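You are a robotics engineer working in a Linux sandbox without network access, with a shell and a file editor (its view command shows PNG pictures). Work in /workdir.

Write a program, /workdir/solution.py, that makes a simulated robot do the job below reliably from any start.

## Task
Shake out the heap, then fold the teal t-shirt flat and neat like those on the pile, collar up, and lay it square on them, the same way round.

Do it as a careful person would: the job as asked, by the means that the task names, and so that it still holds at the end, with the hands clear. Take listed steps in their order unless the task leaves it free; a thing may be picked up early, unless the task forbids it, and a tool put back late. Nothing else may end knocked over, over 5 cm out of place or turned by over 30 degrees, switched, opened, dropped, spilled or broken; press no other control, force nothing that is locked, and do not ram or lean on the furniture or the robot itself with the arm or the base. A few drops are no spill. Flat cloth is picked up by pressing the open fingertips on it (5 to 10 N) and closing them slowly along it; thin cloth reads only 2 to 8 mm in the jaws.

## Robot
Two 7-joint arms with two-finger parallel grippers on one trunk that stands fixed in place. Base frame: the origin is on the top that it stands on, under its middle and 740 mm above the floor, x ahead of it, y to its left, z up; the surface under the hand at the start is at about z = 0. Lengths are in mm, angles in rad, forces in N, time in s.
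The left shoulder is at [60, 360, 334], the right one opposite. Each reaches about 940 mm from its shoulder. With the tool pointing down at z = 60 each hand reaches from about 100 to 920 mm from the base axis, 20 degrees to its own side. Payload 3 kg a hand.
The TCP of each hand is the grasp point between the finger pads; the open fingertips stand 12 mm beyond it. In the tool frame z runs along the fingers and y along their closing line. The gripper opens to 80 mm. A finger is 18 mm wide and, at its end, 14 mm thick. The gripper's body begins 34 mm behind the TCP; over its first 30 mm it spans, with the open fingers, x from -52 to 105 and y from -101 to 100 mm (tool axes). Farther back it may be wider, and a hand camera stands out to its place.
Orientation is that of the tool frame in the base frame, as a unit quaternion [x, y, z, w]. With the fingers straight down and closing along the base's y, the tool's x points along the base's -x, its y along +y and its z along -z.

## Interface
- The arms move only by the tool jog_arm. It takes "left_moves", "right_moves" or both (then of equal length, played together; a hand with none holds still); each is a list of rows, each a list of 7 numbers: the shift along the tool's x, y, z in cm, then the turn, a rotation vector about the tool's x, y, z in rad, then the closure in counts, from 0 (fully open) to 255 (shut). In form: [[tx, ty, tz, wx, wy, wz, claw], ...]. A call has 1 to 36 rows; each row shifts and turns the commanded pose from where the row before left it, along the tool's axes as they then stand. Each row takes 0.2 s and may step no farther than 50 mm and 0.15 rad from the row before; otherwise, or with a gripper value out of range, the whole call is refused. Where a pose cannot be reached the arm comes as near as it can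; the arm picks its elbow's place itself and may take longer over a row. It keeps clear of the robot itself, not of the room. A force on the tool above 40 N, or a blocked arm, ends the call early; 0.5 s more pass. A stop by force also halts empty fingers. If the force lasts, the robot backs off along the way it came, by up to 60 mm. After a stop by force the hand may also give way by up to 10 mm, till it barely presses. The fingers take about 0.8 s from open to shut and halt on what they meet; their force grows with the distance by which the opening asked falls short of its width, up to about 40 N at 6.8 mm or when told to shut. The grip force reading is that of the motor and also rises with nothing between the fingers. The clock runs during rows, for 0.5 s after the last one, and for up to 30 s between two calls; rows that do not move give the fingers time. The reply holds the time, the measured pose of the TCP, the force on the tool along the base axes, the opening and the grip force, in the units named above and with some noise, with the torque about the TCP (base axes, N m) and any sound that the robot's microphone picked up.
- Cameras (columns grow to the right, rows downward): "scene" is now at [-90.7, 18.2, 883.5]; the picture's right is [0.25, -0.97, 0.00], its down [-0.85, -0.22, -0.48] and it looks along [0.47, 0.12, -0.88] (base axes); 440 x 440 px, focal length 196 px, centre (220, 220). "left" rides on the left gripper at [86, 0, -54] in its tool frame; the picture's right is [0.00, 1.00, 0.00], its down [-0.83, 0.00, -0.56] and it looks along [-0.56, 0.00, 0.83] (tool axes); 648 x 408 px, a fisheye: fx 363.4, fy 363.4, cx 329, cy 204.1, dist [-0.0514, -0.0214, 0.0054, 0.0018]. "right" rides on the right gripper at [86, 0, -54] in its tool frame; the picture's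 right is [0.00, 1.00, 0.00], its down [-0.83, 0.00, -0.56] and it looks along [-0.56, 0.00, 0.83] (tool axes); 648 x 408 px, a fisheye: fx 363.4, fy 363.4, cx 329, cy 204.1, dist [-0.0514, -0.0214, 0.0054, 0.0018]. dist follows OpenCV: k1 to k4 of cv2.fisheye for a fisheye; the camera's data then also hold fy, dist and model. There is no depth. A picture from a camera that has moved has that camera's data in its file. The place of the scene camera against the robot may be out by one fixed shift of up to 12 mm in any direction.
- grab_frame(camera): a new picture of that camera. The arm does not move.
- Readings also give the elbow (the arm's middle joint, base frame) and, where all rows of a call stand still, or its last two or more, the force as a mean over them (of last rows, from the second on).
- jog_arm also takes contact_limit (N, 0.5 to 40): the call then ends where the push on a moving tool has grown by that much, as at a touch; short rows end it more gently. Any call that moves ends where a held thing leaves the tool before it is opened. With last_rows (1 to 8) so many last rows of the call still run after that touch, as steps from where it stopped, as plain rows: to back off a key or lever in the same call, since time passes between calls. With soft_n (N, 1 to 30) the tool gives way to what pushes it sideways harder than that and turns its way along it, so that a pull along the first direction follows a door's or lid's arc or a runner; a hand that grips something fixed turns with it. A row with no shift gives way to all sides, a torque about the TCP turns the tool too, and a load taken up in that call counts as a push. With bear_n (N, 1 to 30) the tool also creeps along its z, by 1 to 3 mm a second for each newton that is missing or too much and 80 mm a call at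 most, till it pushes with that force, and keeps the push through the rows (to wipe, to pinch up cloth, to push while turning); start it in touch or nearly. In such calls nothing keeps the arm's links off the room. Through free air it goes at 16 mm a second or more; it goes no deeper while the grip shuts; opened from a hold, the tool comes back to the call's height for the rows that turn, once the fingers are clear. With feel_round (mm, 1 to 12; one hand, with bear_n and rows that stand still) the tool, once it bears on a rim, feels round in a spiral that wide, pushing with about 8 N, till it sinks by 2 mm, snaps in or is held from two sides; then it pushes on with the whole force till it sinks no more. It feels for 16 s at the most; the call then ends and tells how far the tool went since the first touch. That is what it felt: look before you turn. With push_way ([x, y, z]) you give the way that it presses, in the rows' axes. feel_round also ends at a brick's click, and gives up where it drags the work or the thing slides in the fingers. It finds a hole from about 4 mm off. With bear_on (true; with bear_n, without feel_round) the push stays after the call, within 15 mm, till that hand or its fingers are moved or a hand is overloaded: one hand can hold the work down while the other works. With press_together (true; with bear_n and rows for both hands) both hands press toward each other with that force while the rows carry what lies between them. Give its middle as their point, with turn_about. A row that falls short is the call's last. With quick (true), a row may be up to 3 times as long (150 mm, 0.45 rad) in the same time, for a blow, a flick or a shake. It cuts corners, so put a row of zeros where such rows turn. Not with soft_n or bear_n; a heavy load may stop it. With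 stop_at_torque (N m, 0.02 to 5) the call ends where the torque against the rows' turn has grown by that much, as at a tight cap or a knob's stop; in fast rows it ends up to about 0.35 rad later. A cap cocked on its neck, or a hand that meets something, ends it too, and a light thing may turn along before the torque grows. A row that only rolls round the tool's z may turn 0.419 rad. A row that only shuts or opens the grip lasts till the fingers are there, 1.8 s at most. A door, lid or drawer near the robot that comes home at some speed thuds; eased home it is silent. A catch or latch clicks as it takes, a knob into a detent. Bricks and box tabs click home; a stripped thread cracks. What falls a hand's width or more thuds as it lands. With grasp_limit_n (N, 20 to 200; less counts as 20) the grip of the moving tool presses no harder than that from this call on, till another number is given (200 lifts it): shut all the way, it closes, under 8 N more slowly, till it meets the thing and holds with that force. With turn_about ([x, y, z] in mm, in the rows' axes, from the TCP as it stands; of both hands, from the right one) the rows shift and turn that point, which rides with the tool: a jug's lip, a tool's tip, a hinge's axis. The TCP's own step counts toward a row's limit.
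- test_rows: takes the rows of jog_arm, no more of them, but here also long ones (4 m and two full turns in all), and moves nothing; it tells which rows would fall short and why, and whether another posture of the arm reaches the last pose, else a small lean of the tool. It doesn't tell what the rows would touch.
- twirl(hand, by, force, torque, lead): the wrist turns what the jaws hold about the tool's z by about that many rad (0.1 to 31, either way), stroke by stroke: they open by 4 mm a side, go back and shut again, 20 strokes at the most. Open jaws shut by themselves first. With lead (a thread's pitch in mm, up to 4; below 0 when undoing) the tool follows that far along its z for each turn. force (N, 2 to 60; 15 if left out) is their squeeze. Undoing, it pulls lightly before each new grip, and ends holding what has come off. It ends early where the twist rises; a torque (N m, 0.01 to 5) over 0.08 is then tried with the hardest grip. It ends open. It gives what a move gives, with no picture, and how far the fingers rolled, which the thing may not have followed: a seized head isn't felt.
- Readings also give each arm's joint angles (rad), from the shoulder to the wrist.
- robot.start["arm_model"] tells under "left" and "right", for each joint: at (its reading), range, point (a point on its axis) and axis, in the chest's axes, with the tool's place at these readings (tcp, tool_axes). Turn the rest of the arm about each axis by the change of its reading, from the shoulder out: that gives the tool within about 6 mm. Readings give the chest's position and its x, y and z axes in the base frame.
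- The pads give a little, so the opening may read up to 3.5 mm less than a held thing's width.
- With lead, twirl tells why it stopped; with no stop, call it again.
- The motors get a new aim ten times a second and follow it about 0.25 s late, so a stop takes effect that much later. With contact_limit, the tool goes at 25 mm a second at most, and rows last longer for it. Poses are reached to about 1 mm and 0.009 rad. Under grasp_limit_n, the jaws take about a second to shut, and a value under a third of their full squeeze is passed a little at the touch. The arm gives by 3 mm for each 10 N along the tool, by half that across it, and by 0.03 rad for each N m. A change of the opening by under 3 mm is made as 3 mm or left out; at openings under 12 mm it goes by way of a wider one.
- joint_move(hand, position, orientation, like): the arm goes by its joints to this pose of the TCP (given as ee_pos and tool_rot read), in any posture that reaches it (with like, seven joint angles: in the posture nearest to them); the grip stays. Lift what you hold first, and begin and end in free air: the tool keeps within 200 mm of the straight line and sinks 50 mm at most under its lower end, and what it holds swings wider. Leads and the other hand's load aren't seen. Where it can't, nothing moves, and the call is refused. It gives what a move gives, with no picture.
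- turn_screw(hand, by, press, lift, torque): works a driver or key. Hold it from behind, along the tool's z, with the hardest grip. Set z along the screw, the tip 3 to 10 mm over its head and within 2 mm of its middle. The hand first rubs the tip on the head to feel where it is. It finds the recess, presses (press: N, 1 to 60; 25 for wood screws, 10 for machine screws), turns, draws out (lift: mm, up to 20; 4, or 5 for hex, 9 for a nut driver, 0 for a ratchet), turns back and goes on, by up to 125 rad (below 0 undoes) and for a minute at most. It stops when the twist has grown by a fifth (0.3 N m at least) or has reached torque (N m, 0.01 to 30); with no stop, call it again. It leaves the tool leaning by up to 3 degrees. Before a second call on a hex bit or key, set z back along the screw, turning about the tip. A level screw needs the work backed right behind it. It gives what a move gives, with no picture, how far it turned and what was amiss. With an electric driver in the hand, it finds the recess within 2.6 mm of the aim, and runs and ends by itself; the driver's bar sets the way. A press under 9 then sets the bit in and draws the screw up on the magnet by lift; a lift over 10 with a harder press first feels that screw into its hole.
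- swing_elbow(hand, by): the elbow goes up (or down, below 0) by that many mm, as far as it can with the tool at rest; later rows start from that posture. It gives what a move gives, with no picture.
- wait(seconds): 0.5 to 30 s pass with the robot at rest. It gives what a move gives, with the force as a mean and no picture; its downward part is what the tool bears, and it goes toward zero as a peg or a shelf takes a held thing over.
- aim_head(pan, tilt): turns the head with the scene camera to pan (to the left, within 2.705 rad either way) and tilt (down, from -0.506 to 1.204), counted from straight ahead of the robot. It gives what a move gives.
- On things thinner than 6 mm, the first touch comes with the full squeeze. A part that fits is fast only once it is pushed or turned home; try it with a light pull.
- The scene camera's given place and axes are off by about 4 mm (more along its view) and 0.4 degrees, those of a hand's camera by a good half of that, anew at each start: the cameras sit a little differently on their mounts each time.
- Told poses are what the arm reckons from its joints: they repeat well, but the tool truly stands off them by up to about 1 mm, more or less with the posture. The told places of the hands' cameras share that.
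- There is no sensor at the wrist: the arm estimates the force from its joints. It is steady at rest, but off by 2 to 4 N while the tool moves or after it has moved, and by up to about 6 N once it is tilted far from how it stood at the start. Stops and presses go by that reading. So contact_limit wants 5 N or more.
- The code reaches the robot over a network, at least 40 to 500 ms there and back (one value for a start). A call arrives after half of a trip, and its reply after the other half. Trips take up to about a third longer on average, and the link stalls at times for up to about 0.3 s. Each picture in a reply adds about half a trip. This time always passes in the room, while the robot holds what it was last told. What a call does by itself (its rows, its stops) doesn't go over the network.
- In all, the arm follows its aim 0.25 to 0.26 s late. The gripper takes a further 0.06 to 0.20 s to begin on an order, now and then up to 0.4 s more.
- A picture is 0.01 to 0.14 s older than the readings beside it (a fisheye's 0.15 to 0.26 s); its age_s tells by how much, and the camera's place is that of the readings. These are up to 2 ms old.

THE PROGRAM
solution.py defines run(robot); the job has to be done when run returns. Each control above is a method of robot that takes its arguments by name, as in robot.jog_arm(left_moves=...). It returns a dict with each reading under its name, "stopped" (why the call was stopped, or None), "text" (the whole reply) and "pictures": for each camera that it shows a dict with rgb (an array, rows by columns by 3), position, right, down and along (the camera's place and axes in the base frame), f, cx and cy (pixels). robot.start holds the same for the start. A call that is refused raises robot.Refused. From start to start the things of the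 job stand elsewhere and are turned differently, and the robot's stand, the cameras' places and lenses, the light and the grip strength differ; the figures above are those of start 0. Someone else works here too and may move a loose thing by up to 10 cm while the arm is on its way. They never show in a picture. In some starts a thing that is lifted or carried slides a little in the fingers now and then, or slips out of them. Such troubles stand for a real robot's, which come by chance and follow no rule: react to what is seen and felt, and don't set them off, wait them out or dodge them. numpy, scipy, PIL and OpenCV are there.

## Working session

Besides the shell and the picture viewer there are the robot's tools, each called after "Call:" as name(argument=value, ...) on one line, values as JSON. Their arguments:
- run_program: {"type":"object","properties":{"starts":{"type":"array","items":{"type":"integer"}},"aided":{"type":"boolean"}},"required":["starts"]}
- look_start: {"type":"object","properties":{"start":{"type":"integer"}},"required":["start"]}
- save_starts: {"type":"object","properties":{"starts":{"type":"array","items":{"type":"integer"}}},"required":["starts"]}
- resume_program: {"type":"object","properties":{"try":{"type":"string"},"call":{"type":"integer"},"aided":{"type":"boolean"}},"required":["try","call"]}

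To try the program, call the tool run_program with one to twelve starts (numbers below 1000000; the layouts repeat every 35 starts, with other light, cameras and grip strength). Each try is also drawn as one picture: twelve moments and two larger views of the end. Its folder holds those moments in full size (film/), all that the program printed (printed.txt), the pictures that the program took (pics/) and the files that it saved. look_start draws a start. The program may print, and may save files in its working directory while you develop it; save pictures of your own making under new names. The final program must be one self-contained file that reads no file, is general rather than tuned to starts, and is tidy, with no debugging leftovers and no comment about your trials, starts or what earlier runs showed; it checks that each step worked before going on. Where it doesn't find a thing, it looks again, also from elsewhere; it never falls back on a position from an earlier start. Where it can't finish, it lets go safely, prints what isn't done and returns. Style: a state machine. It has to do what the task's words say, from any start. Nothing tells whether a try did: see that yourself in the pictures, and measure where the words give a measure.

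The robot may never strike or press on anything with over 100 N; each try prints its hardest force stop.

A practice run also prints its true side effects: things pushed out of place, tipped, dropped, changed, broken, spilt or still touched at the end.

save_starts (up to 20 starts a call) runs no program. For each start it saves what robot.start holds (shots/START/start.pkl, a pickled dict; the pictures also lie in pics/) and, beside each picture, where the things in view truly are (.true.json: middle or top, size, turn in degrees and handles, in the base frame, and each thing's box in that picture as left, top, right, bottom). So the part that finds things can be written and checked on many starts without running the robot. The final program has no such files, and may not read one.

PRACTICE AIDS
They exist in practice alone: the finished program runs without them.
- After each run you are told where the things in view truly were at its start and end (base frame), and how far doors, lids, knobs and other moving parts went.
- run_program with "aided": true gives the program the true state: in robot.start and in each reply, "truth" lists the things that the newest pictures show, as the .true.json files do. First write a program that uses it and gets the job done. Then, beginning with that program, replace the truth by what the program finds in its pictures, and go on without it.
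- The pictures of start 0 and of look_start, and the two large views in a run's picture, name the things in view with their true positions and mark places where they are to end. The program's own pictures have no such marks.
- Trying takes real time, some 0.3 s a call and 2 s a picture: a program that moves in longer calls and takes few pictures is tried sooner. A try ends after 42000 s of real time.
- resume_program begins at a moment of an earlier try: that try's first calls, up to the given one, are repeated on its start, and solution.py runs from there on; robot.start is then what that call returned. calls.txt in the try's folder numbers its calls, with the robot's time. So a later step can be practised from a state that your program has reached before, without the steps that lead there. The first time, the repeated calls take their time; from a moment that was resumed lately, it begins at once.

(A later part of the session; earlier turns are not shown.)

```bash
cd /workdir && sed -n 330,650p src/f_job.py
```

```text
        self.last_check = self.pick_up
        frames, _ = search(lambda frames: self.fit(frames, LINE_OUTLINE), arms_for,
                           SIDE[hand] * np.pi / 2 + np.radians(np.arange(-60, 61, 15)))
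        way = self.choose([draw(frames[:1])], hands=[hand], held=arms.pose)[1][hand]
        arms.travel({OTHER[hand]: PARKED[OTHER[hand]]}, claw=0)
        arms.move({hand: way[:2]})
        arms.jerk([hand], 70)
        arms.check_hold([hand])
        arms.move({hand: way[2:]})
        self.where = to_world(frames[0], 100, 0)
        return self.take_far_tip

    def take_far_tip(self):
        """Pinch the tip farthest from the holding hand, on its slimmer side: a sleeve rather than the hem."""
        arms = self.arms
        holder = next(hand for hand in HANDS if arms.holds(hand))
        hand, held = OTHER[holder], arms.pose[holder]
        cloth = self.look(430, whole=False)
        line = np.r_[held[:2], bearing(cloth.middle - held[:2])]
        along, across = to_frame(line, cloth.outline).T
        line[:2], _ = cloth.tip(along - 0.3 * abs(across))
        if norm(line[:2] - held[:2]) < 300:  # it hangs short, so it is held somewhere in the middle
            arms.release([holder])
            self.next_tip = line[:2]
            return self.pick_up
        sign = min((1, -1), key=lambda sign: cloth.side(line, sign, (-60, -75, -90)).sum())
        grip = to_world(line, -20, sign * np.clip(cloth.side(line, sign, [-20]) - 12, 0, 25))
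        path = stroke((grip, CLEAR, line[2]), (grip, PRESS + 2, line[2]))
        kept = stroke(*[(held[None, :2], held[2], held[3] + np.pi / 2)] * 2)
        _, stops = self.choose([kept, path], turns=[[0], (0, 0.6, -0.6)], hands=[holder, hand])
        arms.pinch({hand: stops[hand]}, 40)
        return self.spread

    def spread(self):
        """Stretch the shirt between both hands, shake it so that it unrolls, and lay it down."""
        arms = self.arms
        grips = [arms.pose[hand][:2] for hand in HANDS]
        closing = [arms.pose[hand][3] + np.pi / 2 for hand in HANDS]
        wanted = self.places[0][0, 2] + np.pi
        span = min(1.2 * norm(arms.pose["left"][:3] - arms.pose["right"][:3]), CUFF_SPAN) / 2

        def strokes(frames):
            return [path[:, 2:] for path in lay_strokes(frames, grips, closing, 380, (-27, 320, span), (310, 35, span - 5))]

        def arms_for(frames):
            corners = [stroke((to_world(frames, 14, across), PRESS, frames[:, 2])) for across in (-146, 146)]
            return np.minimum(best_hold(strokes(frames), self.above_pile, hands=HANDS, held=arms.pose)[0],
                              best_hold(corners, self.above_pile, hem_turns(), HANDS)[0]) - 15 * abs(wrap(frames[:, 2] - wanted))

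        frames, _ = search(lambda frames: self.fit(frames, SPREAD_OUTLINE), arms_for, wanted + np.radians(np.arange(-60, 61, 10)))
        self.last_check, self.where, self.counts["turnovers"] = self.assess, to_world(frames[0], 170, 0), 0
        _, stops = self.choose(strokes(frames[:1]), hands=HANDS, held=arms.pose)
        arms.move(part(stops, 0, 4))
        arms.pull_taut(10)
        arms.move(part(stops, 3, 4))
        arms.jerk(HANDS, 110)
        self.lay(part(stops, 3), 1)
        self.spread_at = frames[0]
        return self.assess

    def assess(self):
        """See how far the shirt lies open, and go on from there."""
        self.last_check, self.folded, self.counts["tucks"] = self.assess, [], 0
        cloth = self.look()
        frame, misfit = cloth.find_hem()
        if misfit > 8 or self.counts["turnovers"] > 6:
            return self.regrip if self.spread_at is not None and self.counts["regrips"] < 2 else self.pick_up
        self.frame = cloth.squared(frame, {1: OPEN_SIDE, -1: OPEN_SIDE})
        collar = cloth.collar(self.frame)[:, 0].max()
        shoulders = cloth.end(self.frame, 1, (-130, -90, 90, 130)) - collar + (47, 27, 27, 47)
        sleeve = min(self.edges(sign, np.arange(230, 400, 4)).max() for sign in (1, -1))
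        short = max(BODY_LENGTH - 10 - collar, -shoulders.min(), 200 - sleeve, 2.5 * misfit)
        if cloth.print_shows or short > 16 + 2 * self.counts["turnovers"]:
            return self.turn_over
        if self.folding_slack(self.frame[None]) < min(-15, self.places[1][0] - 20) - 4 * self.counts["turnovers"]:
            return self.turn_over
        self.spread_at = None
        return self.fold_side

    def regrip(self):
        """The two grips were not both sleeves: pair the tip that hung lowest with the one that belongs to it."""
        cloth = self.cloth
        along, across = to_frame(self.spread_at, cloth.outline).T
        self.spread_at = None
        self.counts["regrips"] += 1
        lowest = cloth.tip(-along)
        ends = [cloth.tip(sign * across + 0.7 * along) for sign in (1, -1)]
        if along.min() > 135:
            return self.pick_up
        if not cloth.is_cuff(lowest[0]):
            other = min(ends, key=lambda end: abs(norm(end[0] - lowest[0]) - 0.88 * BODY_WIDTH))
            middle, line = (lowest[0] + other[0]) / 2, bearing(lowest[0] - other[0])
            self.frame = np.r_[middle, line + np.pi / 2 * np.sign(wrap(bearing(cloth.middle - middle) - line))]
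            return self.turn_over
        other = max(ends, key=lambda end: norm(end[0] - lowest[0]))
        paths = [stroke(*(((tip - 18 * way)[None], height, bearing(way)) for height in (CLEAR, PRESS))) for tip, way in (lowest, other)]
        try:
            _, stops = self.choose(paths, least=0, turns=[(0, 0.6, -0.6)] * 2)
        except OutOfReach:
            return self.pick_up
        self.arms.pinch(stops, 40)
        return self.spread

    def turn_over(self):
        """Hang the shirt from its hem and lay it out on its other face: chest down at a place for folding."""
        self.spread_at = None
        grips = [to_world(self.frame, *self.hem_corner(sign)) for sign in (1, -1)]
        chest_up = self.cloth.print_shows or not self.counts["turnovers"]
        frames, scores = self.places
        reachable = best_hold(turn_over_strokes(frames, grips, self.frame[2]), self.above_pile, hem_turns())[0] > -15
        if chest_up and reachable.any():
            frames, scores = frames[reachable], scores[reachable]
        else:
            wanted = frames[0, 2] + (0 if chest_up else np.pi)

            def arms_for(frames):
                slack = best_hold(turn_over_strokes(frames, grips, self.frame[2]), self.above_pile, hem_turns())[0]
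                return np.minimum(slack, 25) - 25 * abs(wrap(frames[:, 2] - wanted))

            frames, scores = search(lambda frames: self.fit(frames, FLAT_OUTLINE), arms_for,
                                    self.frame[2] + np.radians(np.arange(80, 281, 10)))
            frames, scores = frames[:1], scores[:1]
        try:
            best, stops = self.choose(turn_over_strokes(frames, grips, self.frame[2]), 2 * scores, turns=hem_turns())
        except OutOfReach:
            return self.pick_up
        self.arms.pinch(stops, 30)
        self.counts["turnovers"] += 1
        self.where = to_world(frames[best], BODY_LENGTH / 2, 0)
        self.lay(part(stops, 2), 4)
        return self.assess

    # ------------------------------------------------------------ states: folding

    def fold_side(self):
        """Fold one side of the body in, with its sleeve."""
        frame = self.frame
        sign = -self.folded[0] if self.folded else 1 if to_frame(frame, self.pile[:2])[1] > 0 else -1
        local = to_frame(frame, self.cloth.outline) * (1, sign)
        sleeve = local[local[:, 1] > local[:, 1].max() - 22].mean(0) - (0, 8)
        if local[:, 1].max() < 207:  # the sleeve is doubled up, so it is taken together with the body's edge
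            sleeve = CUFF[0], BODY_WIDTH / 2 + 3
        corner = 16, np.median(self.edges(sign, (40, 50, 60))) - 13
        wider = np.clip(-0.6 * np.median(self.too_wide(-sign)), -10, 10) if self.folded else 0
        strokes = side_strokes(frame[None], sign, corner, sleeve, wider, 10)
        self.flip(self.choose(strokes, turns=side_turns(sign))[1], 36)
        self.folded.append(sign)
        return self.check_sides

    def check_sides(self):
        """See that the folded sides are straight and that no sleeve sticks out."""
        self.last_check = self.check_sides
        cloth = self.look()
        sides = {-self.folded[0]: OPEN_SIDE} if len(self.folded) == 1 else dict.fromkeys((1, -1), FOLDED_SIDE)
        self.frame = cloth.squared(self.frame, sides)
        errors = [self.too_wide(sign) for sign in self.folded]
        if np.percentile(np.abs([*errors, sum(errors)]), 75, axis=1).max() > 20:
            return self.assess
        if cloth.collar(self.frame)[:, 0].max() < BODY_LENGTH - 45:
            return self.assess
        if self.stray() is not None:
            return self.tuck if self.counts["tucks"] < 4 else self.assess
        return self.fold_half if len(self.folded) == 2 else self.fold_side

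    def stray(self):
        """The point of a sleeve that sticks out past a folded side, or None."""
        along = np.arange(200, 370, 4)
        for sign in self.folded:
            edges = self.edges(sign, along)
            if edges.max() > np.median(self.edges(sign, np.arange(120, 230, 10))) + 17:
                return along[edges > edges.max() - 3].mean(), sign * edges.max()
        return None

    def tuck(self):
        """Turn a stray sleeve in."""
        self.counts["tucks"] += 1
        along, across = self.stray()
        path = flip_stroke(self.frame[None], (along, across - 7 * np.sign(across)), (along, 25 * np.sign(across)), 0, 48, 8)
        path[:, 1, 2] += 4
        self.flip(self.choose([path], turns=[(0, 0.4, -0.4)])[1], 30)
        return self.check_sides

    def fold_half(self):
        """Fold the hem up to the shoulders."""
        cloth, frame = self.cloth, self.frame
        crease = cloth.collar(frame)[:, 0].max() - PACKET_SIZE[0]
        corners = [sign * (np.median(self.edges(sign, (25, 35, 45))) - 17) for sign in (1, -1)]
        paths = half_strokes(frame[None], [(cloth.end(frame, -1, [across])[0] + 10, across) for across in corners], crease, 14)
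        for path in paths:
            path[:, 1, 2] += 3
        self.flip(self.choose(paths, turns=[(0, 0.4, -0.4)] * 2)[1], 42)
        self.where, self.counts["pushes"] = to_world(frame, crease + PACKET_SIZE[0] / 2, 0), 0
        return self.check_packet

    def check_packet(self):
        """Measure the pile anew, and see that the folded shirt is of its size."""
        self.last_check = self.check_packet
        if not self.find_pile(self.pile[:2]):
            raise Trouble("the pile is not to be seen")
        cloth = self.look(450)
        frame, *size = fit_box(cloth.outline, self.frame[2])
        if abs(np.subtract(size, PILE_SIZE)).max() > 25:
            return self.pick_up
        self.frame = frame
        fold = np.median(cloth.end(frame, -1, np.arange(-70, 71, 10)))
        left, right = (np.median(self.edges(sign, fold + np.arange(20, 50, 5))) for sign in (1, -1))
        self.packet = np.r_[to_world(frame, fold, (left - right) / 2), frame[2]], left + right
        self.missing = "the folded shirt is not on the pile"
        return self.bring_pile if self.counts["pushes"] < 2 and self.shift_needed(cloth.outline) else self.carry

    # ------------------------------------------------------------ states: onto the pile

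    def bring_pile(self):
        """Slide the pile's board nearer, so that both hands reach over it."""
        self.counts["pushes"] += 1
        self.slide_board(-self.shift_needed(self.cloth.outline))
        return self.check_packet

    def carry(self):
        """Lift the folded shirt by the corners of its fold and lay it on the pile, chest up."""
        frame, width = self.packet
        _, stops = self.choose(carry_strokes(frame[None], self.pile[None], width), least=-30, hands=HANDS)
        self.arms.pinch(stops, 60)
        self.last_check = self.check_pile
        self.lay(part(stops, 2), 5, 30.0)
        self.counts["carries"] += 1
        return self.check_pile

    def fault_on_pile(self):
        """What is wrong with the shirt on the pile, or None."""
        self.where = self.pile[:2]
        sight = self.look_at_pile(self.where, PILE_TOP + 33)
        if sight is None:
            return "the shirt does not lie chest up on the pile"
        self.where = sight[0].mean(0)
        outline, gears = (to_frame(self.pile, points) for points in sight)
        if (abs(outline).max(0) > np.divide(PILE_SIZE, 2) + 17).any():
            return "the shirt sticks out over the pile's edge"
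        if abs(gears - self.pile_print).max() > 22:
            return "the shirt does not lie square on the pile"
        return None

    def check_pile(self):
        """See that the shirt has left the table and lies square on the pile, with nothing sticking out."""
        self.last_check = self.check_pile
        astray = self.shirt_in(self.overview(), (400, 0), 800, 5.0)
        if astray is not None and astray.area > 12000:
            self.where, self.missing = astray.middle, "the shirt is not folded"
            return self.pick_up
        self.missing = self.fault_on_pile()
        if self.missing and self.counts["carries"] < 3:
            return self.take_off
        return self.return_pile

    def take_off(self):
        """Take the shirt off the pile by its collar, to begin anew."""
        grip = (self.where - 70 * heading(self.pile[2]))[None]
        path = stroke((grip, PILE_TOP + CLEAR, self.pile[2]), (grip, PILE_TOP + 36, self.pile[2]))
        self.arms.pinch(self.choose([path], turns=[(0, np.pi / 2)])[1], 40)
        self.tip_way, self.missing = self.pile[2] + np.pi, "the shirt is not folded"
        return self.shake

    def return_pile(self):
        """Slide the board back to where it was, and take the hands away."""
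        self.last_check = self.return_pile
        if self.home is not None:
            self.slide_board(to_frame(self.pile, self.home[:2])[1])
            self.home = None
        self.arms.travel(PARKED, claw=0)
        return None

    # ------------------------------------------------------------ states: when something goes wrong

    def recover(self):
        """Keep one hand's hold if the cloth hangs from it; else open the hands, lift them clear and look again."""
        arms = self.arms
        self.counts["troubles"] += 1
        self.shunned.append(arms.last_pinch)
        arms.last_pinch = {}
        holder = next((hand for hand in HANDS if arms.holds(hand) and arms.pose[hand][2] > 200), None)
        if holder and self.counts["troubles"] % 3:
            arms.release([OTHER[holder]])
            self.tip_way = arms.pose[holder][3] + np.pi / 2
            return self.shake
        arms.release(HANDS)
        for hand in HANDS:
            arms.go_upright(hand, PARKED[hand])
        if self.last_check in (self.assess, self.check_sides, self.check_packet) and not self.counts["troubles"] % 3:
            return self.pick_up
        return self.last_check

    def give_up(self):
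        self.last_check = self.give_up
        self.arms.release(HANDS)
        return self.return_pile

    def work(self, state, most_steps, most_troubles):
        """Run the states from this one on; tell whether they came to their end."""
        self.counts["troubles"] = 0
        for _ in range(most_steps):
            try:
                state = state()
            except (Trouble, self.robot.Refused) as trouble:
                state, self.trouble = self.recover, str(trouble)
            if state is None or self.counts["troubles"] > most_troubles:
                break
        return state is None


def run(robot):
    job = Job(robot)
    if not job.work(job.survey, MOST_STEPS, MOST_TROUBLES):
        job.work(job.give_up, 8, 2)
    if job.missing:
        print(f"Not done: {job.missing}. Last trouble: {job.trouble}.")
    if job.home is not None:
        print("Not done: the pile's board is not back in its place.")
```

```bash
cd /workdir && cat src/b_vision.py src/c_model.py
```

```text
# ---------------------------------------------------------------- pictures

def project(camera, points):
    """Pixels of points in space; far outside the picture for those that it cannot show."""
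    offset = points - np.asarray(camera["position"])
    x, y, z = (offset @ np.asarray(camera[axis]) for axis in ("right", "down", "along"))
    radius = np.hypot(x, y) + 1e-9
    angle = np.arctan2(radius, z)
    if camera.get("model") == "fisheye":
        scale = angle * (1 + sum(k * angle ** (2 * i + 2) for i, k in enumerate(camera["dist"]))) / radius
    else:
        scale = 1 / np.maximum(z, 1e-6)
    pixels = np.stack([camera["cx"] + camera["f"] * scale * x,
                       camera["cy"] + camera.get("fy", camera["f"]) * scale * y], -1)
    return np.where((angle < 1.1)[..., None], pixels, -1e4)


def in_view(camera, pixels):
    """Which pixels lie in the picture and, for a hand's camera, clear of its open fingers."""
    rows, columns = np.shape(camera["rgb"])[:2]
    inside = ((pixels >= 1) & (pixels <= (columns - 2, rows - 2))).all(-1)
    if camera.get("model") != "fisheye":
        return inside
    x, y = np.moveaxis((pixels - (camera["cx"], camera["cy"])) / camera["f"], -1, 0)
    return inside & ~((y > 0.21) & (abs(x) > 0.3))


class Plan:
    """Pictures redrawn as seen from straight above; columns run along x, rows along y."""

    def __init__(self, cameras, centre, reach, height=0.0, step=2.0):
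        self.step = step
        self.origin = np.asarray(centre, float) - reach
        ticks = np.arange(0, 2 * reach, step)
        self.points = self.origin + np.stack(np.meshgrid(ticks, ticks), -1)
        self.rgb = np.zeros(self.points.shape[:2] + (3,), np.float32)
        self.seen = np.zeros(self.points.shape[:2], bool)
        for camera in cameras:
            pixels = project(camera, np.insert(self.points, 2, height, -1)).astype(np.float32)
            fresh = in_view(camera, pixels) & ~self.seen
            self.rgb[fresh] = cv2.remap(np.asarray(camera["rgb"], np.float32), pixels, None, cv2.INTER_LINEAR)[fresh]
            self.seen |= fresh
        self.rgb = cv2.GaussianBlur(self.rgb, (0, 0), 0.8)
        red, green, blue = self.rgb.transpose(2, 0, 1)
        self.teal = self.opened((green - red > 0.15 * (green + red) + 2) & (blue > 0.6 * green), 5)

    def disc(self, size):
        size = 2 * int(size / self.step / 2) + 1
        return cv2.getStructuringElement(cv2.MORPH_ELLIPSE, (size, size))

    def opened(self, mask, size):
        return cv2.morphologyEx(mask.astype(np.uint8), cv2.MORPH_OPEN, self.disc(size)) > 0

    def grown(self, mask, by):
        return cv2.dilate(mask.astype(np.uint8), self.disc(2 * by)) > 0

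    def area(self, mask):
        return mask.sum() * self.step ** 2

    def blobs(self, mask, least):
        """The connected parts of a mask with at least this area, largest first."""
        _, labels, stats, _ = cv2.connectedComponentsWithStats(mask.astype(np.uint8))
        sizes = stats[1:, cv2.CC_STAT_AREA] * self.step ** 2
        return [labels == i + 1 for i in np.argsort(-sizes) if sizes[i] >= least]

    def outline(self, mask):
        contours, _ = cv2.findContours(mask.astype(np.uint8), cv2.RETR_EXTERNAL, cv2.CHAIN_APPROX_NONE)
        return self.origin + self.step * max(contours, key=len)[:, 0]

    def inside(self, polygon):
        corners = np.round((polygon - self.origin) / self.step).astype(np.int32)
        return cv2.fillPoly(np.zeros(self.seen.shape, np.uint8), [corners], 1) > 0

    def hull(self, mask):
        return self.inside(cv2.convexHull(self.points[mask].astype(np.float32))[:, 0])

    def print_on(self, mask):
        """The gears that are printed on the chest: whatever is not teal well inside a piece of cloth."""
        return self.opened(mask & ~self.teal & ~self.grown(~mask, 8), 9)

    def sample(self, image, points):
        index = np.clip(np.round((points - self.origin) / self.step).astype(int), 0, len(image) - 1)
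        return image[index[..., 1], index[..., 0]]


def find_room(plan, cloth, board):
    """For each point of the plan, how far it lies inside the free table top; below 0 outside it."""
    ring = plan.grown(cloth, 70) & ~plan.grown(cloth, 25) & ~board & plan.seen
    colour = np.log(cv2.GaussianBlur(plan.rgb, (0, 0), 1.0) + 8)
    colour -= np.median(colour[ring], 0)
    light = colour.mean(-1)
    alike = plan.seen & (light > -0.55) & (norm(colour - light[..., None]) < 0.14)
    parts = plan.blobs(plan.opened(alike | plan.grown(cloth, 25) | board, 45), 150000)
    if not parts:
        raise Trouble("the table is not to be seen")
    bare = max(parts, key=lambda part: (part & ring).sum())
    for hole in plan.blobs(~bare, 0):
        if plan.area(hole) < 20000:
            bare |= hole
    inner, outer = (cv2.distanceTransform(m.astype(np.uint8), cv2.DIST_L2, 5) for m in (bare, ~bare))
    return plan.step * (inner - outer)


def box(frame, length, width):
    return to_world(frame, np.array([1, 1, -1, -1]) * length / 2, np.array([1, -1, -1, 1]) * width / 2)


def fit_box(points, angle):
    """Frame, length and width of the rectangle that an outline follows, turned about like angle."""
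    def misfit(frame):
        local = to_frame(frame, points)
        low, high = np.percentile(local, [4, 96], axis=0)
        return np.minimum(np.minimum(abs(local - low), abs(local - high)).min(-1), 8).mean()

    frame = min((np.array([0, 0, angle + turn]) for turn in np.radians(np.arange(-30, 30, 0.5))), key=misfit)
    local = to_frame(frame, points)
    low, high = np.percentile(local, [2, 98], axis=0)
    frame[:2] = to_world(frame, *(low + high) / 2)
    return frame, *(high - low)


class Cloth:
    """The shirt as one look shows it."""

    def __init__(self, plan, teal):
        self.plan = plan
        self.outline = plan.outline(teal)
        self.mask = plan.inside(self.outline)
        self.middle = plan.points[self.mask].mean(0)
        self.area = plan.area(self.mask)
        self.print = plan.print_on(self.mask)
        self.print_shows = plan.area(self.print) > 1500

    def tip(self, reach):
        """The point of the outline where reach is greatest, and the way in which it points."""
        tip = self.outline[np.argmax(reach)]
        near = self.plan.points[self.mask & (norm(self.plan.points - tip) < 70)]
        return tip, unit(tip - near.mean(0))

    def find_hem(self):
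        """The frame of the edge that looks most like the hem with its two sides, and its misfit."""
        corners = cv2.convexHull(self.outline.astype(np.float32))[:, 0]
        pairs = np.array([(p, q) for p, q in itertools.permutations(corners, 2) if abs(norm(p - q) - BODY_WIDTH) < 45])
        if not len(pairs):
            return None, np.inf
        frames = np.c_[pairs.mean(1), bearing(pairs[:, 0] - pairs[:, 1]) - np.pi / 2]
        sides, half = np.arange(15, 190, 25), BODY_WIDTH / 2 - 2
        stations = to_world(frames[:, None], np.r_[np.zeros(13), sides, sides],
                            np.r_[np.linspace(-half, half, 13), 0 * sides + half, 0 * sides - half])
        edge = np.where(self.mask, *(cv2.distanceTransform(m.astype(np.uint8), cv2.DIST_L2, 5) for m in (self.mask, ~self.mask)))
        misfit = np.minimum(self.plan.sample(edge, stations) * self.plan.step, 40).mean(-1)
        along, across = (grid.ravel() for grid in np.meshgrid((40, 100, 160), (-120, -60, 0, 60, 120)))
        misfit += 5 * (~self.plan.sample(self.mask, to_world(frames[:, None], along, across))).sum(-1)
        return frames[np.argmin(misfit)], misfit.min()

    def side(self, frame, sign, along):
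        """How far the cloth reaches out to one side of the frame at these places along it."""
        local = to_frame(frame, self.outline)
        return np.where(abs(local[:, 0] - np.asarray(along)[:, None]) < 3, sign * local[:, 1], -500).max(-1)

    def end(self, frame, sign, across):
        """Where the cloth ends (sign 1) or begins (-1) along the frame at these places across it."""
        local = to_frame(frame, self.outline)
        return sign * np.where(abs(local[:, 1] - np.asarray(across)[:, None]) < 3, sign * local[:, 0], -900).max(-1)

    def squared(self, frame, sides):
        """The frame moved to the middle of the hem and aimed at the collar.

        sides names the edges to go by, as sign: (slope, half width at the hem).
        """
        along = np.arange(30, 210, 10)
        for _ in range(3):
            lines = [sign * (straight(along, self.side(frame, sign, along)) - line) for sign, line in sides.items()]
            slope, shift = np.clip(np.mean(lines, 0), (-0.15, -40), (0.15, 40))
            hem = np.clip(np.median(self.end(frame, -1, np.arange(-60, 61, 10))), -60, 60)
            frame = np.r_[to_world(frame, hem, shift), frame[2] + np.arctan(slope)]
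        collar = self.collar(frame)
        whole = (abs(collar[0] - collar[1] - (0, COLLAR_WIDTH)) < 9).all()
        return frame + (0, 0, whole * collar[:, 1].mean() / BODY_LENGTH)

    def is_cuff(self, tip):
        """Whether a second corner lies a sleeve's width from this one."""
        disc = self.plan.disc(36)
        filled = cv2.filter2D(self.mask.astype(np.float32), -1, disc / disc.sum())
        beside_tip = self.outline[abs(norm(self.outline - tip) - 92) < 20]
        return (self.plan.sample(filled, beside_tip) < 0.42).any()

    def collar(self, frame):
        """The two points where the collar stands out farthest, in the frame's terms."""
        local = to_frame(frame, self.outline)
        halves = (local[(sign * local[:, 1] > 15) & (sign * local[:, 1] < 85)] for sign in (1, -1))
        return np.array([half[np.argmax(half[:, 0])] if len(half) else (0, 0) for half in halves])


def straight(x, y):
    """Slope and offset of a line through points, heedless of a few stray ones."""
    first, second = np.triu_indices(len(x), 3)
    slope = np.median((y[second] - y[first]) / (x[second] - x[first]))
    return np.array([slope, np.median(y - slope * x)])


# ---------------------------------------------------------------- what the arms can do
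# A pose is (x, y, z, yaw, lean, roll). With all angles 0 the fingers point down and close along y;
# lean tilts the tool about its closing line, camera upward, and roll tilts it across that line.

SHOULDER = {hand: np.array([60.0, 360.0 * SIDE[hand], 334.0]) for hand in HANDS}
UPPER_ARM, FOREARM, WRIST_OFFSET, WRIST_TO_TCP = 327, 393, 88, 207
WRIST_REACH = (200, 715)
NEAREST_PRESS = 250  # nearer to its shoulder than this, an arm is too stiff to press gently
TWIST_RANGE = (-2.07, 3.64)
COLUMNS = ((0, 0, 450, 38), (60, 360, 334, 72), (60, -360, 334, 72))  # post and shoulders: x, y, top, radius
LEANS = (0.0, 0.2, 0.4, -0.17, -0.35)
HAND_BALLS = np.array([[0, 0, -145, 48], [0, 0, -95, 48], [0, 68, -66, 42], [0, -68, -66, 42],
                       [78, 0, -62, 36], [0, 0, -12, 28]], float)
BALL_RADII = np.r_[75, 72, 62, 58, 58, 56, 50, HAND_BALLS[:, 3]]
BALL_SWING = np.r_[0, 0, 30, 75, 115, 75, 0, np.zeros(len(HAND_BALLS))]
HAND_UNDERSIDE = np.array([[0, 100, -34], [0, -100, -34], [-45, 0, -34], [100, 0, -34], [0, 30, 10], [0, -30, 10]], float)
CAMERA_MOUNT = np.array([86, 0, -54.0])
ENOUGH = 40
ALIKE = (30, 30, 30, 0.2, 0.1, 0.1)  # poses that differ by less count as the same


def tool_axes(poses):
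    """The tool's x, y and z in the base frame, as rows."""
    yaw, lean, roll = (np.asarray(poses, float)[..., i, None] for i in (3, 4, 5))
    ahead = np.concatenate([np.cos(yaw), np.sin(yaw), 0 * yaw], -1)
    across = np.concatenate([-np.sin(yaw), np.cos(yaw), 0 * yaw], -1)
    up = np.array([0, 0, 1.0])
    x, z = up * np.sin(lean) - ahead * np.cos(lean), -ahead * np.sin(lean) - up * np.cos(lean)
    return np.stack([x, across * np.cos(roll) + z * np.sin(roll), z * np.cos(roll) - across * np.sin(roll)], -2)


def twist_of(hand, poses):
    """How far the last joint has the tool turned, counted toward the other arm."""
    return -SIDE[hand] * (poses[..., 3] - bearing(poses[..., :2] - SHOULDER[hand][:2]))


def arm_shape(hand, poses, obstacle):
    """Balls (x, y, z, radius) that cover the arm in these poses, and its slack to its limits in mm."""
    axes = tool_axes(poses)
    tcp, fingers, shoulder = poses[..., :3], axes[..., 2, :], SHOULDER[hand]
    flange = tcp - WRIST_TO_TCP * fingers
    out = flange - shoulder
    wrist = flange - WRIST_OFFSET * unit(out - (out * fingers).sum(-1, keepdims=True) * fingers)
    span = norm(wrist - shoulder)
    way = unit(wrist - shoulder)
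    left = unit(np.cross([0, 0, 1.0], out))
    along = np.clip((span ** 2 + UPPER_ARM ** 2 - FOREARM ** 2) / (2 * span), -UPPER_ARM, UPPER_ARM)[..., None]
    elbow = shoulder + along * way + np.sqrt(UPPER_ARM ** 2 - along ** 2) * np.cross(way, left)
    bulge = -SIDE[hand] * left
    links = [shoulder + 0 * elbow, elbow, 0.67 * elbow + 0.33 * wrist, 0.33 * elbow + 0.67 * wrist + 40 * bulge,
             wrist, wrist + 72 * bulge, flange]
    centres = np.concatenate([np.stack(links, -2), tcp[..., None, :] + HAND_BALLS[:, :3] @ axes], -2)
    # The forearm swings wide where the wrist is nearly straight and the hand tilted, or the elbow tightly bent.
    bend = (np.cross(unit(wrist - elbow), fingers) * left).sum(-1)
    swing = np.arctan2(abs((fingers * left).sum(-1)) + 0.02, bend - 0.03)
    radii = BALL_RADII + np.clip(np.maximum(swing - 0.2, (218 - span) / 10), 0, 1)[..., None] * BALL_SWING
    twist = twist_of(hand, poses)
    limits = [span - WRIST_REACH[0], 2 * (WRIST_REACH[1] - span), 35 * (2.3 - swing),
              norm(tcp[..., :2] - shoulder[:2]) + np.maximum(tcp[..., 2] - 25, 0) - NEAREST_PRESS,
              200 * (twist - TWIST_RANGE[0]), 200 * (TWIST_RANGE[1] - twist),
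              obstacle(tcp[..., None, :] + HAND_UNDERSIDE @ axes).min(-1)]
    for x, y, top, radius in COLUMNS:
        away = np.hypot(norm(centres[..., :2] - (x, y)), np.maximum(centres[..., 2] - top, 0)) - radii - radius
        limits.append(away[..., len(links) - 1 if (x, y) == tuple(shoulder[:2]) else 1:].min(-1))
    return np.concatenate([centres, radii[..., None]], -1), np.min(limits, 0)


def clearance(balls, others):
    here, there = balls[..., :3], others[..., :3]
    squares = (here ** 2).sum(-1)[..., :, None] + (there ** 2).sum(-1)[..., None, :] - 2 * here @ there.swapaxes(-1, -2)
    return (np.sqrt(np.maximum(squares, 0)) - balls[..., :, None, 3] - others[..., None, :, 3]).min((-1, -2))


def stroke(*stops):
    """Way points of one grip, each given as (place, height, direction of the closing line)."""
    rows = [np.stack(np.broadcast_arrays(place[..., 0], place[..., 1], height, closing), -1) for place, height, closing in stops]
    return np.stack(np.broadcast_arrays(*rows), -2)


def ways_to_hold(hand, path, turns, obstacle, held):
    """Each way of turning and leaning the hand along a stroke, as (poses, balls, slack, cost)."""
    # High up and far out, the fingers point outward to reach farther.
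    out = path[..., :3] + (0, 0, WRIST_TO_TCP) - SHOULDER[hand]
    tilt = np.clip((norm(out) - 680) / 200, 0, 0.6) * np.clip((path[..., 2] - 120) / 150, 0, 1)
    # Near its shoulder, a hand that leaned back would straighten the wrist.
    far_out = np.clip((norm(out[..., :2]) - 380) / 100, 0, 1)
    for turn in turns:
        yaw = path[..., 3] + turn - np.pi / 2
        if held is None:
            twists = twist_of(hand, np.concatenate([path[..., :3], yaw[..., None]], -1))
            off_middle = -SIDE[hand] * ((twists.max(-1) + twists.min(-1)) / 2 - np.mean(TWIST_RANGE))
            half_turns = [-np.floor(off_middle / np.pi) - more for more in (0, 1)]
        else:
            half_turns = [np.round((held[3] - yaw[..., 0]) / np.pi)]
        for half_turn, lean in itertools.product(half_turns, LEANS):
            turned = yaw + np.pi * half_turn[..., None]
            tilts = np.maximum(lean, lean * far_out)[..., None] * (1, 0) - tilt[..., None] * heading(bearing(out) - turned)
            poses = np.concatenate([path[..., :3], turned[..., None], tilts], -1)
            balls, slack = arm_shape(hand, poses, obstacle)
            cost = 12 * abs(lean) + 25 * abs(turn) + abs(twist_of(hand, poses) - 0.5).mean(-1)
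            yield poses, balls, np.minimum(slack.min(-1), ENOUGH), cost


def best_hold(paths, obstacle, turns=None, hands=None, held=None, shunned=()):
    """The best hands, turns and leans for strokes that are played together, for many candidates.

    Gives a score for each candidate (about the least slack in mm) and each hand's poses, which
    are NaN for a hand that takes no part. turns lists for each stroke by what angles its closing
    line may be changed; held gives the present poses of hands that already hold the cloth;
    shunned lists pinches that have failed, each as the hands' poses.
    """
    best = np.full(len(paths[0]), -np.inf)
    chosen = {hand: np.full(paths[0].shape[:-1] + (6,), np.nan) for hand in HANDS}
    for order in [hands] if hands else itertools.permutations(HANDS, len(paths)):
        options = [list(ways_to_hold(hand, path, free, obstacle, held[hand] if held else None))
                   for hand, path, free in zip(order, paths, turns or [[0]] * 2)]
        for choice in itertools.product(*options):
            poses, balls, slacks, costs = zip(*choice)
            cost = sum(costs)
            for pinch, (hand, way) in itertools.product(shunned, zip(order, poses)):
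                cost = cost + 8 * (abs(way[:, 1] - pinch.get(hand, np.inf)) < ALIKE).all(-1)
            score = np.min(slacks, 0) - cost
            hopeful = np.flatnonzero(score > best)
            if len(order) == 2 and len(hopeful):
                apart = clearance(balls[0][hopeful], balls[1][hopeful]).min(-1)
                score[hopeful] = np.minimum(score[hopeful], apart - cost[hopeful])
            better = score > best
            best[better] = score[better]
            for hand in HANDS:
                chosen[hand][better] = poses[order.index(hand)][better] if hand in order else np.nan
    return best, chosen


def search(room_for, arms_for, angles):
    """Frames on the table with their scores, best first: a coarse sweep, then tries round the best."""
    frames = np.array(list(itertools.product(np.arange(60, 780, 20), np.arange(-480, 480, 20), angles)))
    frames = frames[np.argsort(-room_for(frames))[:700]]
    scores = room_for(frames) + arms_for(frames)
    random = np.random.default_rng(0)
    for spread in (16, 8):
        best = np.repeat(frames[np.argsort(-scores)[:25]], 10, 0)
        tries = best + random.normal(0, (spread, spread, spread / 200), best.shape)
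        frames, scores = np.r_[frames, tries], np.r_[scores, room_for(tries) + arms_for(tries)]
    order = np.argsort(-scores)
    return frames[order], scores[order]
```

```bash
cd /workdir && cat dev/debug.py dev/exp.py dev/build.sh dev/ed.py dev/seq.py dev/tr.py dev/base.py dev/final.py dev/ends.py; ls; ls tries 2>/dev/null | tail -5
```

```text
# ================= development only
import os, time, traceback, json, pickle
LOG = open("log.txt", "w", buffering=1)
np.set_printoptions(precision=2, suppress=True, linewidth=200)
def log(*a): print(*a, file=LOG)
START = int(os.environ.get("START") or os.getcwd().split("start")[-1].split("_")[0])
class Spy:
    def __init__(s, r): s.r = r; s.start = r.start; s.Refused = r.Refused; s.n = 0
    def __getattr__(s, name):
        f = getattr(s.r, name)
        def g(**kw):
            t = time.time(); r = f(**kw); s.n += 1
            if name == "jog_arm":
                hs = [h for h in HANDS if h + "_moves" in kw]
                extra = {k: r[k] for k in r if k not in s.start and "joints allow" not in k and k != "truth" and "mean force" not in k}
                log("   %d jog" % s.n, len(kw[hs[0] + "_moves"]), "real %.0f" % (time.time() - t), "t", r["time"], r["stopped"] or "",
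                    *[(h[0], np.round(r[h + "_ee_pos"]).astype(int).tolist(), r[h + "_width"], np.round(r[h + "_force"]).astype(int).tolist(), "q", np.round(r[h + "_joint angles"], 1).tolist()) for h in hs], {k: v for k, v in extra.items() if "stop" not in k} or "")
            else:
                log("   %d" % s.n, name, kw if name != "test_rows" else r["text"][:600], *[{k: v for k, v in t.items() if k in ("own_corners", "top_z", "corners", "neck")} for t in r.get("truth", []) if t["name"] == "teal t-shirt" and name == "grab_frame" and kw["camera"] != "scene"])
                for t in r.get("truth", []):
                    if t["name"].startswith("folded") and t["centre"][2] > 30 and name == "grab_frame": log("   truepile", t["centre"][:2], t["yaw"])
                if name == "swing_elbow": log("   elbow", r[kw["hand"] + "_elbow"], r[kw["hand"] + "_joint angles"], r["stopped"])
            return r
        return g
_best_hold = best_hold
def best_hold(paths, *a, **k):
    r = _best_hold(paths, *a, **k)
    if len(paths[0]) <= 3: log("   hold", r[0], {h: p[np.argmax(r[0])][min(1, p.shape[1] - 1)] for h, p in r[1].items() if not np.isnan(p[np.argmax(r[0])]).any()})
    return r
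_search = search
def search(*a):
    t = time.process_time(); r = _search(*a); log("   search", r[0][0], r[1][0].round(1), "cpu %.1f" % (time.process_time() - t)); return r
_choose = Job.choose
def choose(s, paths, *a, **k):
    r = _choose(s, paths, *a, **k)
    if len(paths[0]) > 3: log("   chose", s.places[0][r[0]], s.places[1][r[0]].round(1), {h: p[1] for h, p in r[1].items()})
    return r
Job.choose = choose
def setup(job): return job.survey
def stop(job, state, history): return False
exec(open("/workdir/dev/exp.py").read())
def run(robot):
    job = Job(Spy(robot)); history = []
    state = setup(job); t0 = time.time()
    for _ in range(MOST_STEPS):
        log("STATE", state.__name__, "call", job.robot.n, "t", job.arms.reading["time"], "real %.0f" % (time.time() - t0)); history.append(state.__name__)
        try:
            pickle.dump({k: v for k, v in job.__dict__.items() if k not in ("robot", "arms", "cloth", "last_check", "table", "room")}, open("job_%03d.pkl" % job.robot.n, "wb"))
            state = state()
        except (Trouble, robot.Refused) as trouble:
            log("TROUBLE", trouble); state = job.recover; history.append("!" + str(trouble)[:40])
        except Exception:
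            log(traceback.format_exc()); history.append("CRASH"); break
        log("   pile", job.pile, "frame", job.frame, job.packet and np.round(job.packet[1:]))
        if state is None or stop(job, state, history): break
    print(" ".join(h for h in history if h not in ("assess", "check_sides", "check_packet", "take_far_tip", "shake", "survey", "check_pile", "recover")))
_look = Job.look
def look(s, *a, **k):
    c = _look(s, *a, **k)
    if s.folded and s.last_check == s.check_sides:
        f = c.squared(s.frame, {g: OPEN_SIDE for g in (1, -1) if g not in s.folded} or {1: FOLDED_SIDE, -1: FOLDED_SIDE})
        log("   sides", s.folded, [c.side(f, g, (30, 120, 210, 300, 370)).round().astype(int).tolist() for g in (1, -1)], "collar", c.collar(f).round().astype(int).tolist())
    if s.last_check == s.check_packet: log("   packet", np.round(fit_box(c.outline, s.frame[2])[1:]))
    return c
Job.look = look
_lap = Job.look_at_pile
def look_at_pile(s, near, top):
    r = _lap(s, near, top)
    if r and top > PILE_TOP:
        o, g = (to_frame(s.pile, p) for p in r); log("   onpile", o.min(0).round(), o.max(0).round(), "print", (g - s.pile_print).round())
        with contextlib.suppress(Trouble):
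            pose = np.r_[to_world(s.pile, 0, -230), 120, s.pile[2] + np.pi / 2, -0.45, 0]
            s.arms.travel({"right": raised(pose, 150), "left": PARKED["left"]}, claw=0); s.arms.move({"right": [pose]})
            from PIL import Image
            Image.fromarray(np.asarray(s.robot.r.grab_frame(camera="right")["pictures"]["right"]["rgb"], np.uint8)).save("side_%d.png" % s.counts["carries"]); s.robot.n += 1; log("   %d grab_frame {'camera': 'right'} side" % s.robot.n)
            s.arms.move({"right": [raised(pose, 150)]})
    return r
Job.look_at_pile = look_at_pile
def stop(job, state, history): return job.arms.reading["time"] > 520 and state.__name__ in ("pick_up", "turn_over", "regrip", "take_off") or job.counts["troubles"] > 5
#!/bin/bash
# build.sh [final]
cd /workdir
cat src/a_head.py src/b_vision.py src/c_model.py src/d_arms.py src/e_strokes.py src/f_job.py > solution.py
if [ "$1" != final ]; then python3 - <<'PY'
d=open('/workdir/dev/debug.py').read().replace('exec(open("/workdir/dev/exp.py").read())',open('/workdir/dev/exp.py').read())
open('/workdir/solution.py','a').write(d)
PY
fi
python3 -m py_compile solution.py && rm -rf __pycache__
class Ed:
    def __init__(s,name): s.p='/workdir/'+name; s.t=open(s.p).read()
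    def rep(s,a,b):
        assert s.t.count(a)==1,(s.t.count(a),a)
        s.t=s.t.replace(a,b); return s
    def between(s,a,b,new):
        i=s.t.index(a); j=s.t.index(b,i); s.t=s.t[:i]+new+s.t[j:]; return s
    def save(s): open(s.p,'w').write(s.t)
"""seq.py RUN START... : top views of each hand picture of a try, with the state it was taken in"""
import sys; sys.path.insert(0,'/workdir/dev')
from view import *
def states(run):
    out={}; st=''
    for l in open(run+'/log.txt'):
        if l.startswith('STATE'): st=l.split()[1]
        m=re.match(r"\s+(\d+) grab_frame \{'camera': '(\w+)'",l)
        if m: out[int(m.group(1))]=(st,m.group(2))
    return out
def hand_pics(run):
    st=[(k,v) for k,v in sorted(states(run).items()) if v[1]!='scene']
    fs=[f for f in pics(run) if 'scene' not in f and not f.split('/')[-1].startswith('000')]
    return [(k,v[0],f) for (k,v),f in zip(st,fs)]
if __name__=='__main__':
    ims=[];lab=[]
    for s in sys.argv[2:]:
        run=f'/workdir/runs/{int(sys.argv[1]):03d}_start{s}'
        hp=hand_pics(run)
        for i,(k,st,f) in enumerate(hp):
            if st=='survey' or (i+1<len(hp) and hp[i+1][0]==k+2 and hp[i+1][1]==st and st!='check') or k<9: continue
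            c=load(f); p=c['position']; ims.append(top(c,p[0]-300,p[0]+300,p[1]-300,p[1]+300,res=2.4)); lab.append(f'{s} {k} {st}')
    grid(ims,6,labels=lab)
"""tr.py RUN START [N]: the calls before each trouble, briefly"""
import sys,re
L=open(f'/workdir/runs/{int(sys.argv[1]):03d}_start{sys.argv[2]}/log.txt').read().split('\n'); N=int(sys.argv[3]) if sys.argv[3:] else 2
def short(l):
    l=re.sub(r" real \d+","",l); l=re.sub(r"\(the readings.*?measured one","",l); l=re.sub(r"array|\s+(?=[\],\s])|'","",l); l=re.sub(r"\{'(left|right)_.*","",l)
    return l[:330]
last=0
for i,l in enumerate(L):
    if l.startswith('TROUBLE') or ('passed its limit' in l and not L[i+1].startswith('TROUBLE')):
        st=[x for x in L[:i] if x.startswith('STATE')][-1]; j=L.index(st)
        print('##',st[6:st.index(' real')],'|',l[:50] if l.startswith('TR') else 'jolt')
        for x in [x for x in L[j:i] if re.match(r'\s+(hold|search|chose)',x)][-2:]: print(short(x))
        for x in [x for x in L[j:i+1] if re.match(r'\s+\d+ (jog|joint)',x)][-N:]: print(short(x))
import time, os, json
import numpy as np
import cv2
from scipy.spatial.transform import Rotation as Rot

HANDS = ("left", "right")
LOG = open("log.txt", "w", buffering=1)
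def log(*a): print(*a, file=LOG)
def down(yaw=0.0): return Rot.from_euler("z", yaw) * Rot.from_quat([0, 1, 0, 0])
def counts(mm): return int(round(255 * (1 - mm / 80)))
def wrap(a, p=np.pi): return (a + p / 2) % p - p / 2
def unit(v): return np.asarray(v, float) / np.linalg.norm(v)
def ang(v): return np.arctan2(v[1], v[0])
def at(p, z): return np.array([p[0], p[1], z], float)
def shirt(r): return [t for t in r["truth"] if t["name"] == "teal t-shirt"][0]

class Arms:
    def __init__(self, robot):
        self.robot = robot
        self.last = robot.start
        self.claw = {h: counts(max(0, min(80, robot.start[h + "_width"]))) if robot.start[h + "_width"] > 15 else 255 for h in HANDS}
        self.aim = {h: Rot.from_quat(self.last[h + "_tool_rot"]) for h in HANDS}
    def pos(self, h): return np.array(self.last[h + "_ee_pos"], float)
    def rot(self, h): return self.aim[h]
    def width(self, h): return self.last[h + "_width"]
    def force(self, h): return np.array(self.last[h + "_force"], float)
    def play(self, paths, **kw):
        n = len(next(iter(paths.values())))
        prev = {h: self.pos(h) for h in paths}
        for i in range(0, n, 36):
            t = time.time(); rows = {}
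            for h, path in paths.items():
                p, r = prev[h], self.aim[h]; rows[h] = []
                for q, s, c in path[i:i + 36]:
                    rows[h].append([float(v) for v in (*(r.inv().apply(np.asarray(q) - p) / 10), *(r.inv() * s).as_rotvec(), c)])
                    p, r = np.asarray(q, float), s
                prev[h], self.aim[h], self.claw[h] = p, r, c
            self.last = self.robot.jog_arm(**{h + "_moves": r for h, r in rows.items()}, **kw)
            log("  jog", len(rows[h]), "real %.0f" % (time.time()-t), "t", self.last["time"], self.last["stopped"], [(h, prev[h].round().tolist(), self.last[h+"_ee_pos"], self.last[h+"_width"], self.last[h+"_force"]) for h in rows])
            extra = [k for k in self.last if k not in self.robot.start and "joints allow" not in k and k != "truth"]
            if extra: log("   ", {k: self.last[k] for k in extra})
            for h in paths:
                m = Rot.from_quat(self.last[h + "_tool_rot"])
                if self.last["stopped"] or (m.inv() * self.aim[h]).magnitude() > 0.04:
                    log("   RESYNC", h, (m.inv() * self.aim[h]).magnitude()); self.aim[h] = m
            if self.last["stopped"]: break
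        return self.last
    def go(self, step=48.0, turn=0.145, hold=0, kw=None, **goals):
        goals = {h: (g if isinstance(g, list) else [g]) for h, g in goals.items()}
        cur = {h: (self.pos(h), self.rot(h), self.claw[h]) for h in goals}
        paths = {h: [] for h in goals}
        m = max(len(g) for g in goals.values())
        goals = {h: g + [(None,)] * (m - len(g)) for h, g in goals.items()}
        for k in range(m):
            nxt = {}; n = 1
            for h, g in goals.items():
                p, r, c = (list(g[k]) + [None, None])[:3]
                p = cur[h][0] if p is None else np.array(p, float)
                r = cur[h][1] if r is None else r
                c = cur[h][2] if c is None else c
                nxt[h] = (p, r, c)
                n = max(n, int(np.ceil(np.linalg.norm(p - cur[h][0]) / step)), int(np.ceil((cur[h][1].inv() * r).magnitude() / turn)))
            for h in goals:
                (p0, r0, c0), (p1, r1, c1) = cur[h], nxt[h]
                w = (r0.inv() * r1).as_rotvec()
                for i in range(1, n + 1):
                    paths[h].append((p0 + (p1 - p0) * i / n, r0 * Rot.from_rotvec(w * i / n), c1))
            cur = nxt
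        for h in goals: paths[h] += [paths[h][-1]] * hold
        return self.play(paths, **(kw or {}))

def snap(robot, cam, tag=""):
    r = robot.grab_frame(camera=cam)
    for t in r.get("truth", []):
        if t["name"] == "teal t-shirt": log("SNAP", tag, cam, t)
    return r
def yaw_for(h, d):
    """tool yaw with the closing line along d"""
    mid = -0.6 if h == "left" else 0.6
    return mid + wrap(ang(d) - np.pi / 2 - mid)
def pinch(a, spots, gap=40, n=7, z=16, over=100):
    c = counts(gap)
    a.go(**{h: [(at(p, over), down(y), c), (at(p, z), down(y), c)] for h, (p, y) in spots.items()})
    a.play({h: [(a.pos(h), a.rot(h), int(v)) for v in [c, c, *np.linspace(c, 255, 5)[1:], 255]] for h in spots}, bear_n=n)
def view(c, H=560, yaw=0.0):
    r = down(yaw) * Rot.from_euler("y", 0.45)
    return at(c, H) - r.apply([86, 0, -54]), r, 0
"""final.py RUN: true corners of the shirt in the (measured) pile frame at check_pile"""
import sys; sys.path.insert(0,'/workdir/dev')
from view import runs
import re,ast,numpy as np
np.set_printoptions(precision=0,suppress=True,linewidth=200)
for run in runs(sys.argv[1]):
    L=open(run+'/log.txt').read().split('\n'); st=''; last=None
    for i,l in enumerate(L):
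        if l.startswith('STATE'): st=l.split()[1]
        if st=='check_pile' and "'corners'" in l:
            d=ast.literal_eval(l[l.index("{'corners'"):]); p=next(x for x in L[i:] if x.startswith('   pile ['))
            P=np.array(p[9:p.index(']')].split(),float)
            R=np.array([[np.cos(P[2]),np.sin(P[2])],[-np.sin(P[2]),np.cos(P[2])]])
            f=lambda q:((np.array(q)[:,:2]-P[:2])@R.T).round().astype(int).tolist()
            print(run.split('start')[1],'corners',f(d['corners']),'top',d['top_z'],'hem,cuffs',f(d['own_corners']),L[i+1].strip())
"""ends.py RUN: the pile from above and from its side"""
import sys; sys.path.insert(0,'/workdir/dev')
from halves import *
ims=[];lab=[]
for run in runs(sys.argv[1]):
    hp=hand_pics(run); s=run.split('start')[1]
    pl=[x for x in hp if x[1]=='check_pile']; sides=sorted(glob.glob(run+'/side_*.png'))
    if not pl: continue
    k,_,f=pl[-2] if sides else pl[-1]
    fs=sorted(glob.glob(run+'/job_*.pkl')); J=pickle.load(open([g for g in fs if int(g[-7:-4])<k][-1],'rb'))
    a=local(load(f),J['pile']+(0,0,np.pi),-150,150,150,70,1.2)
    if sides: a=np.hstack([a,np.array(Image.open(sides[-1]).convert('RGB'))[::-1,::-1][0:250,80:580]])
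    ims.append(a); lab.append(f'{s} {k}')
grid(ims,2 if ims[0].shape[1]>400 else 5,labels=lab)
dev
pics
runs
shots
solution.py
src
start0
```

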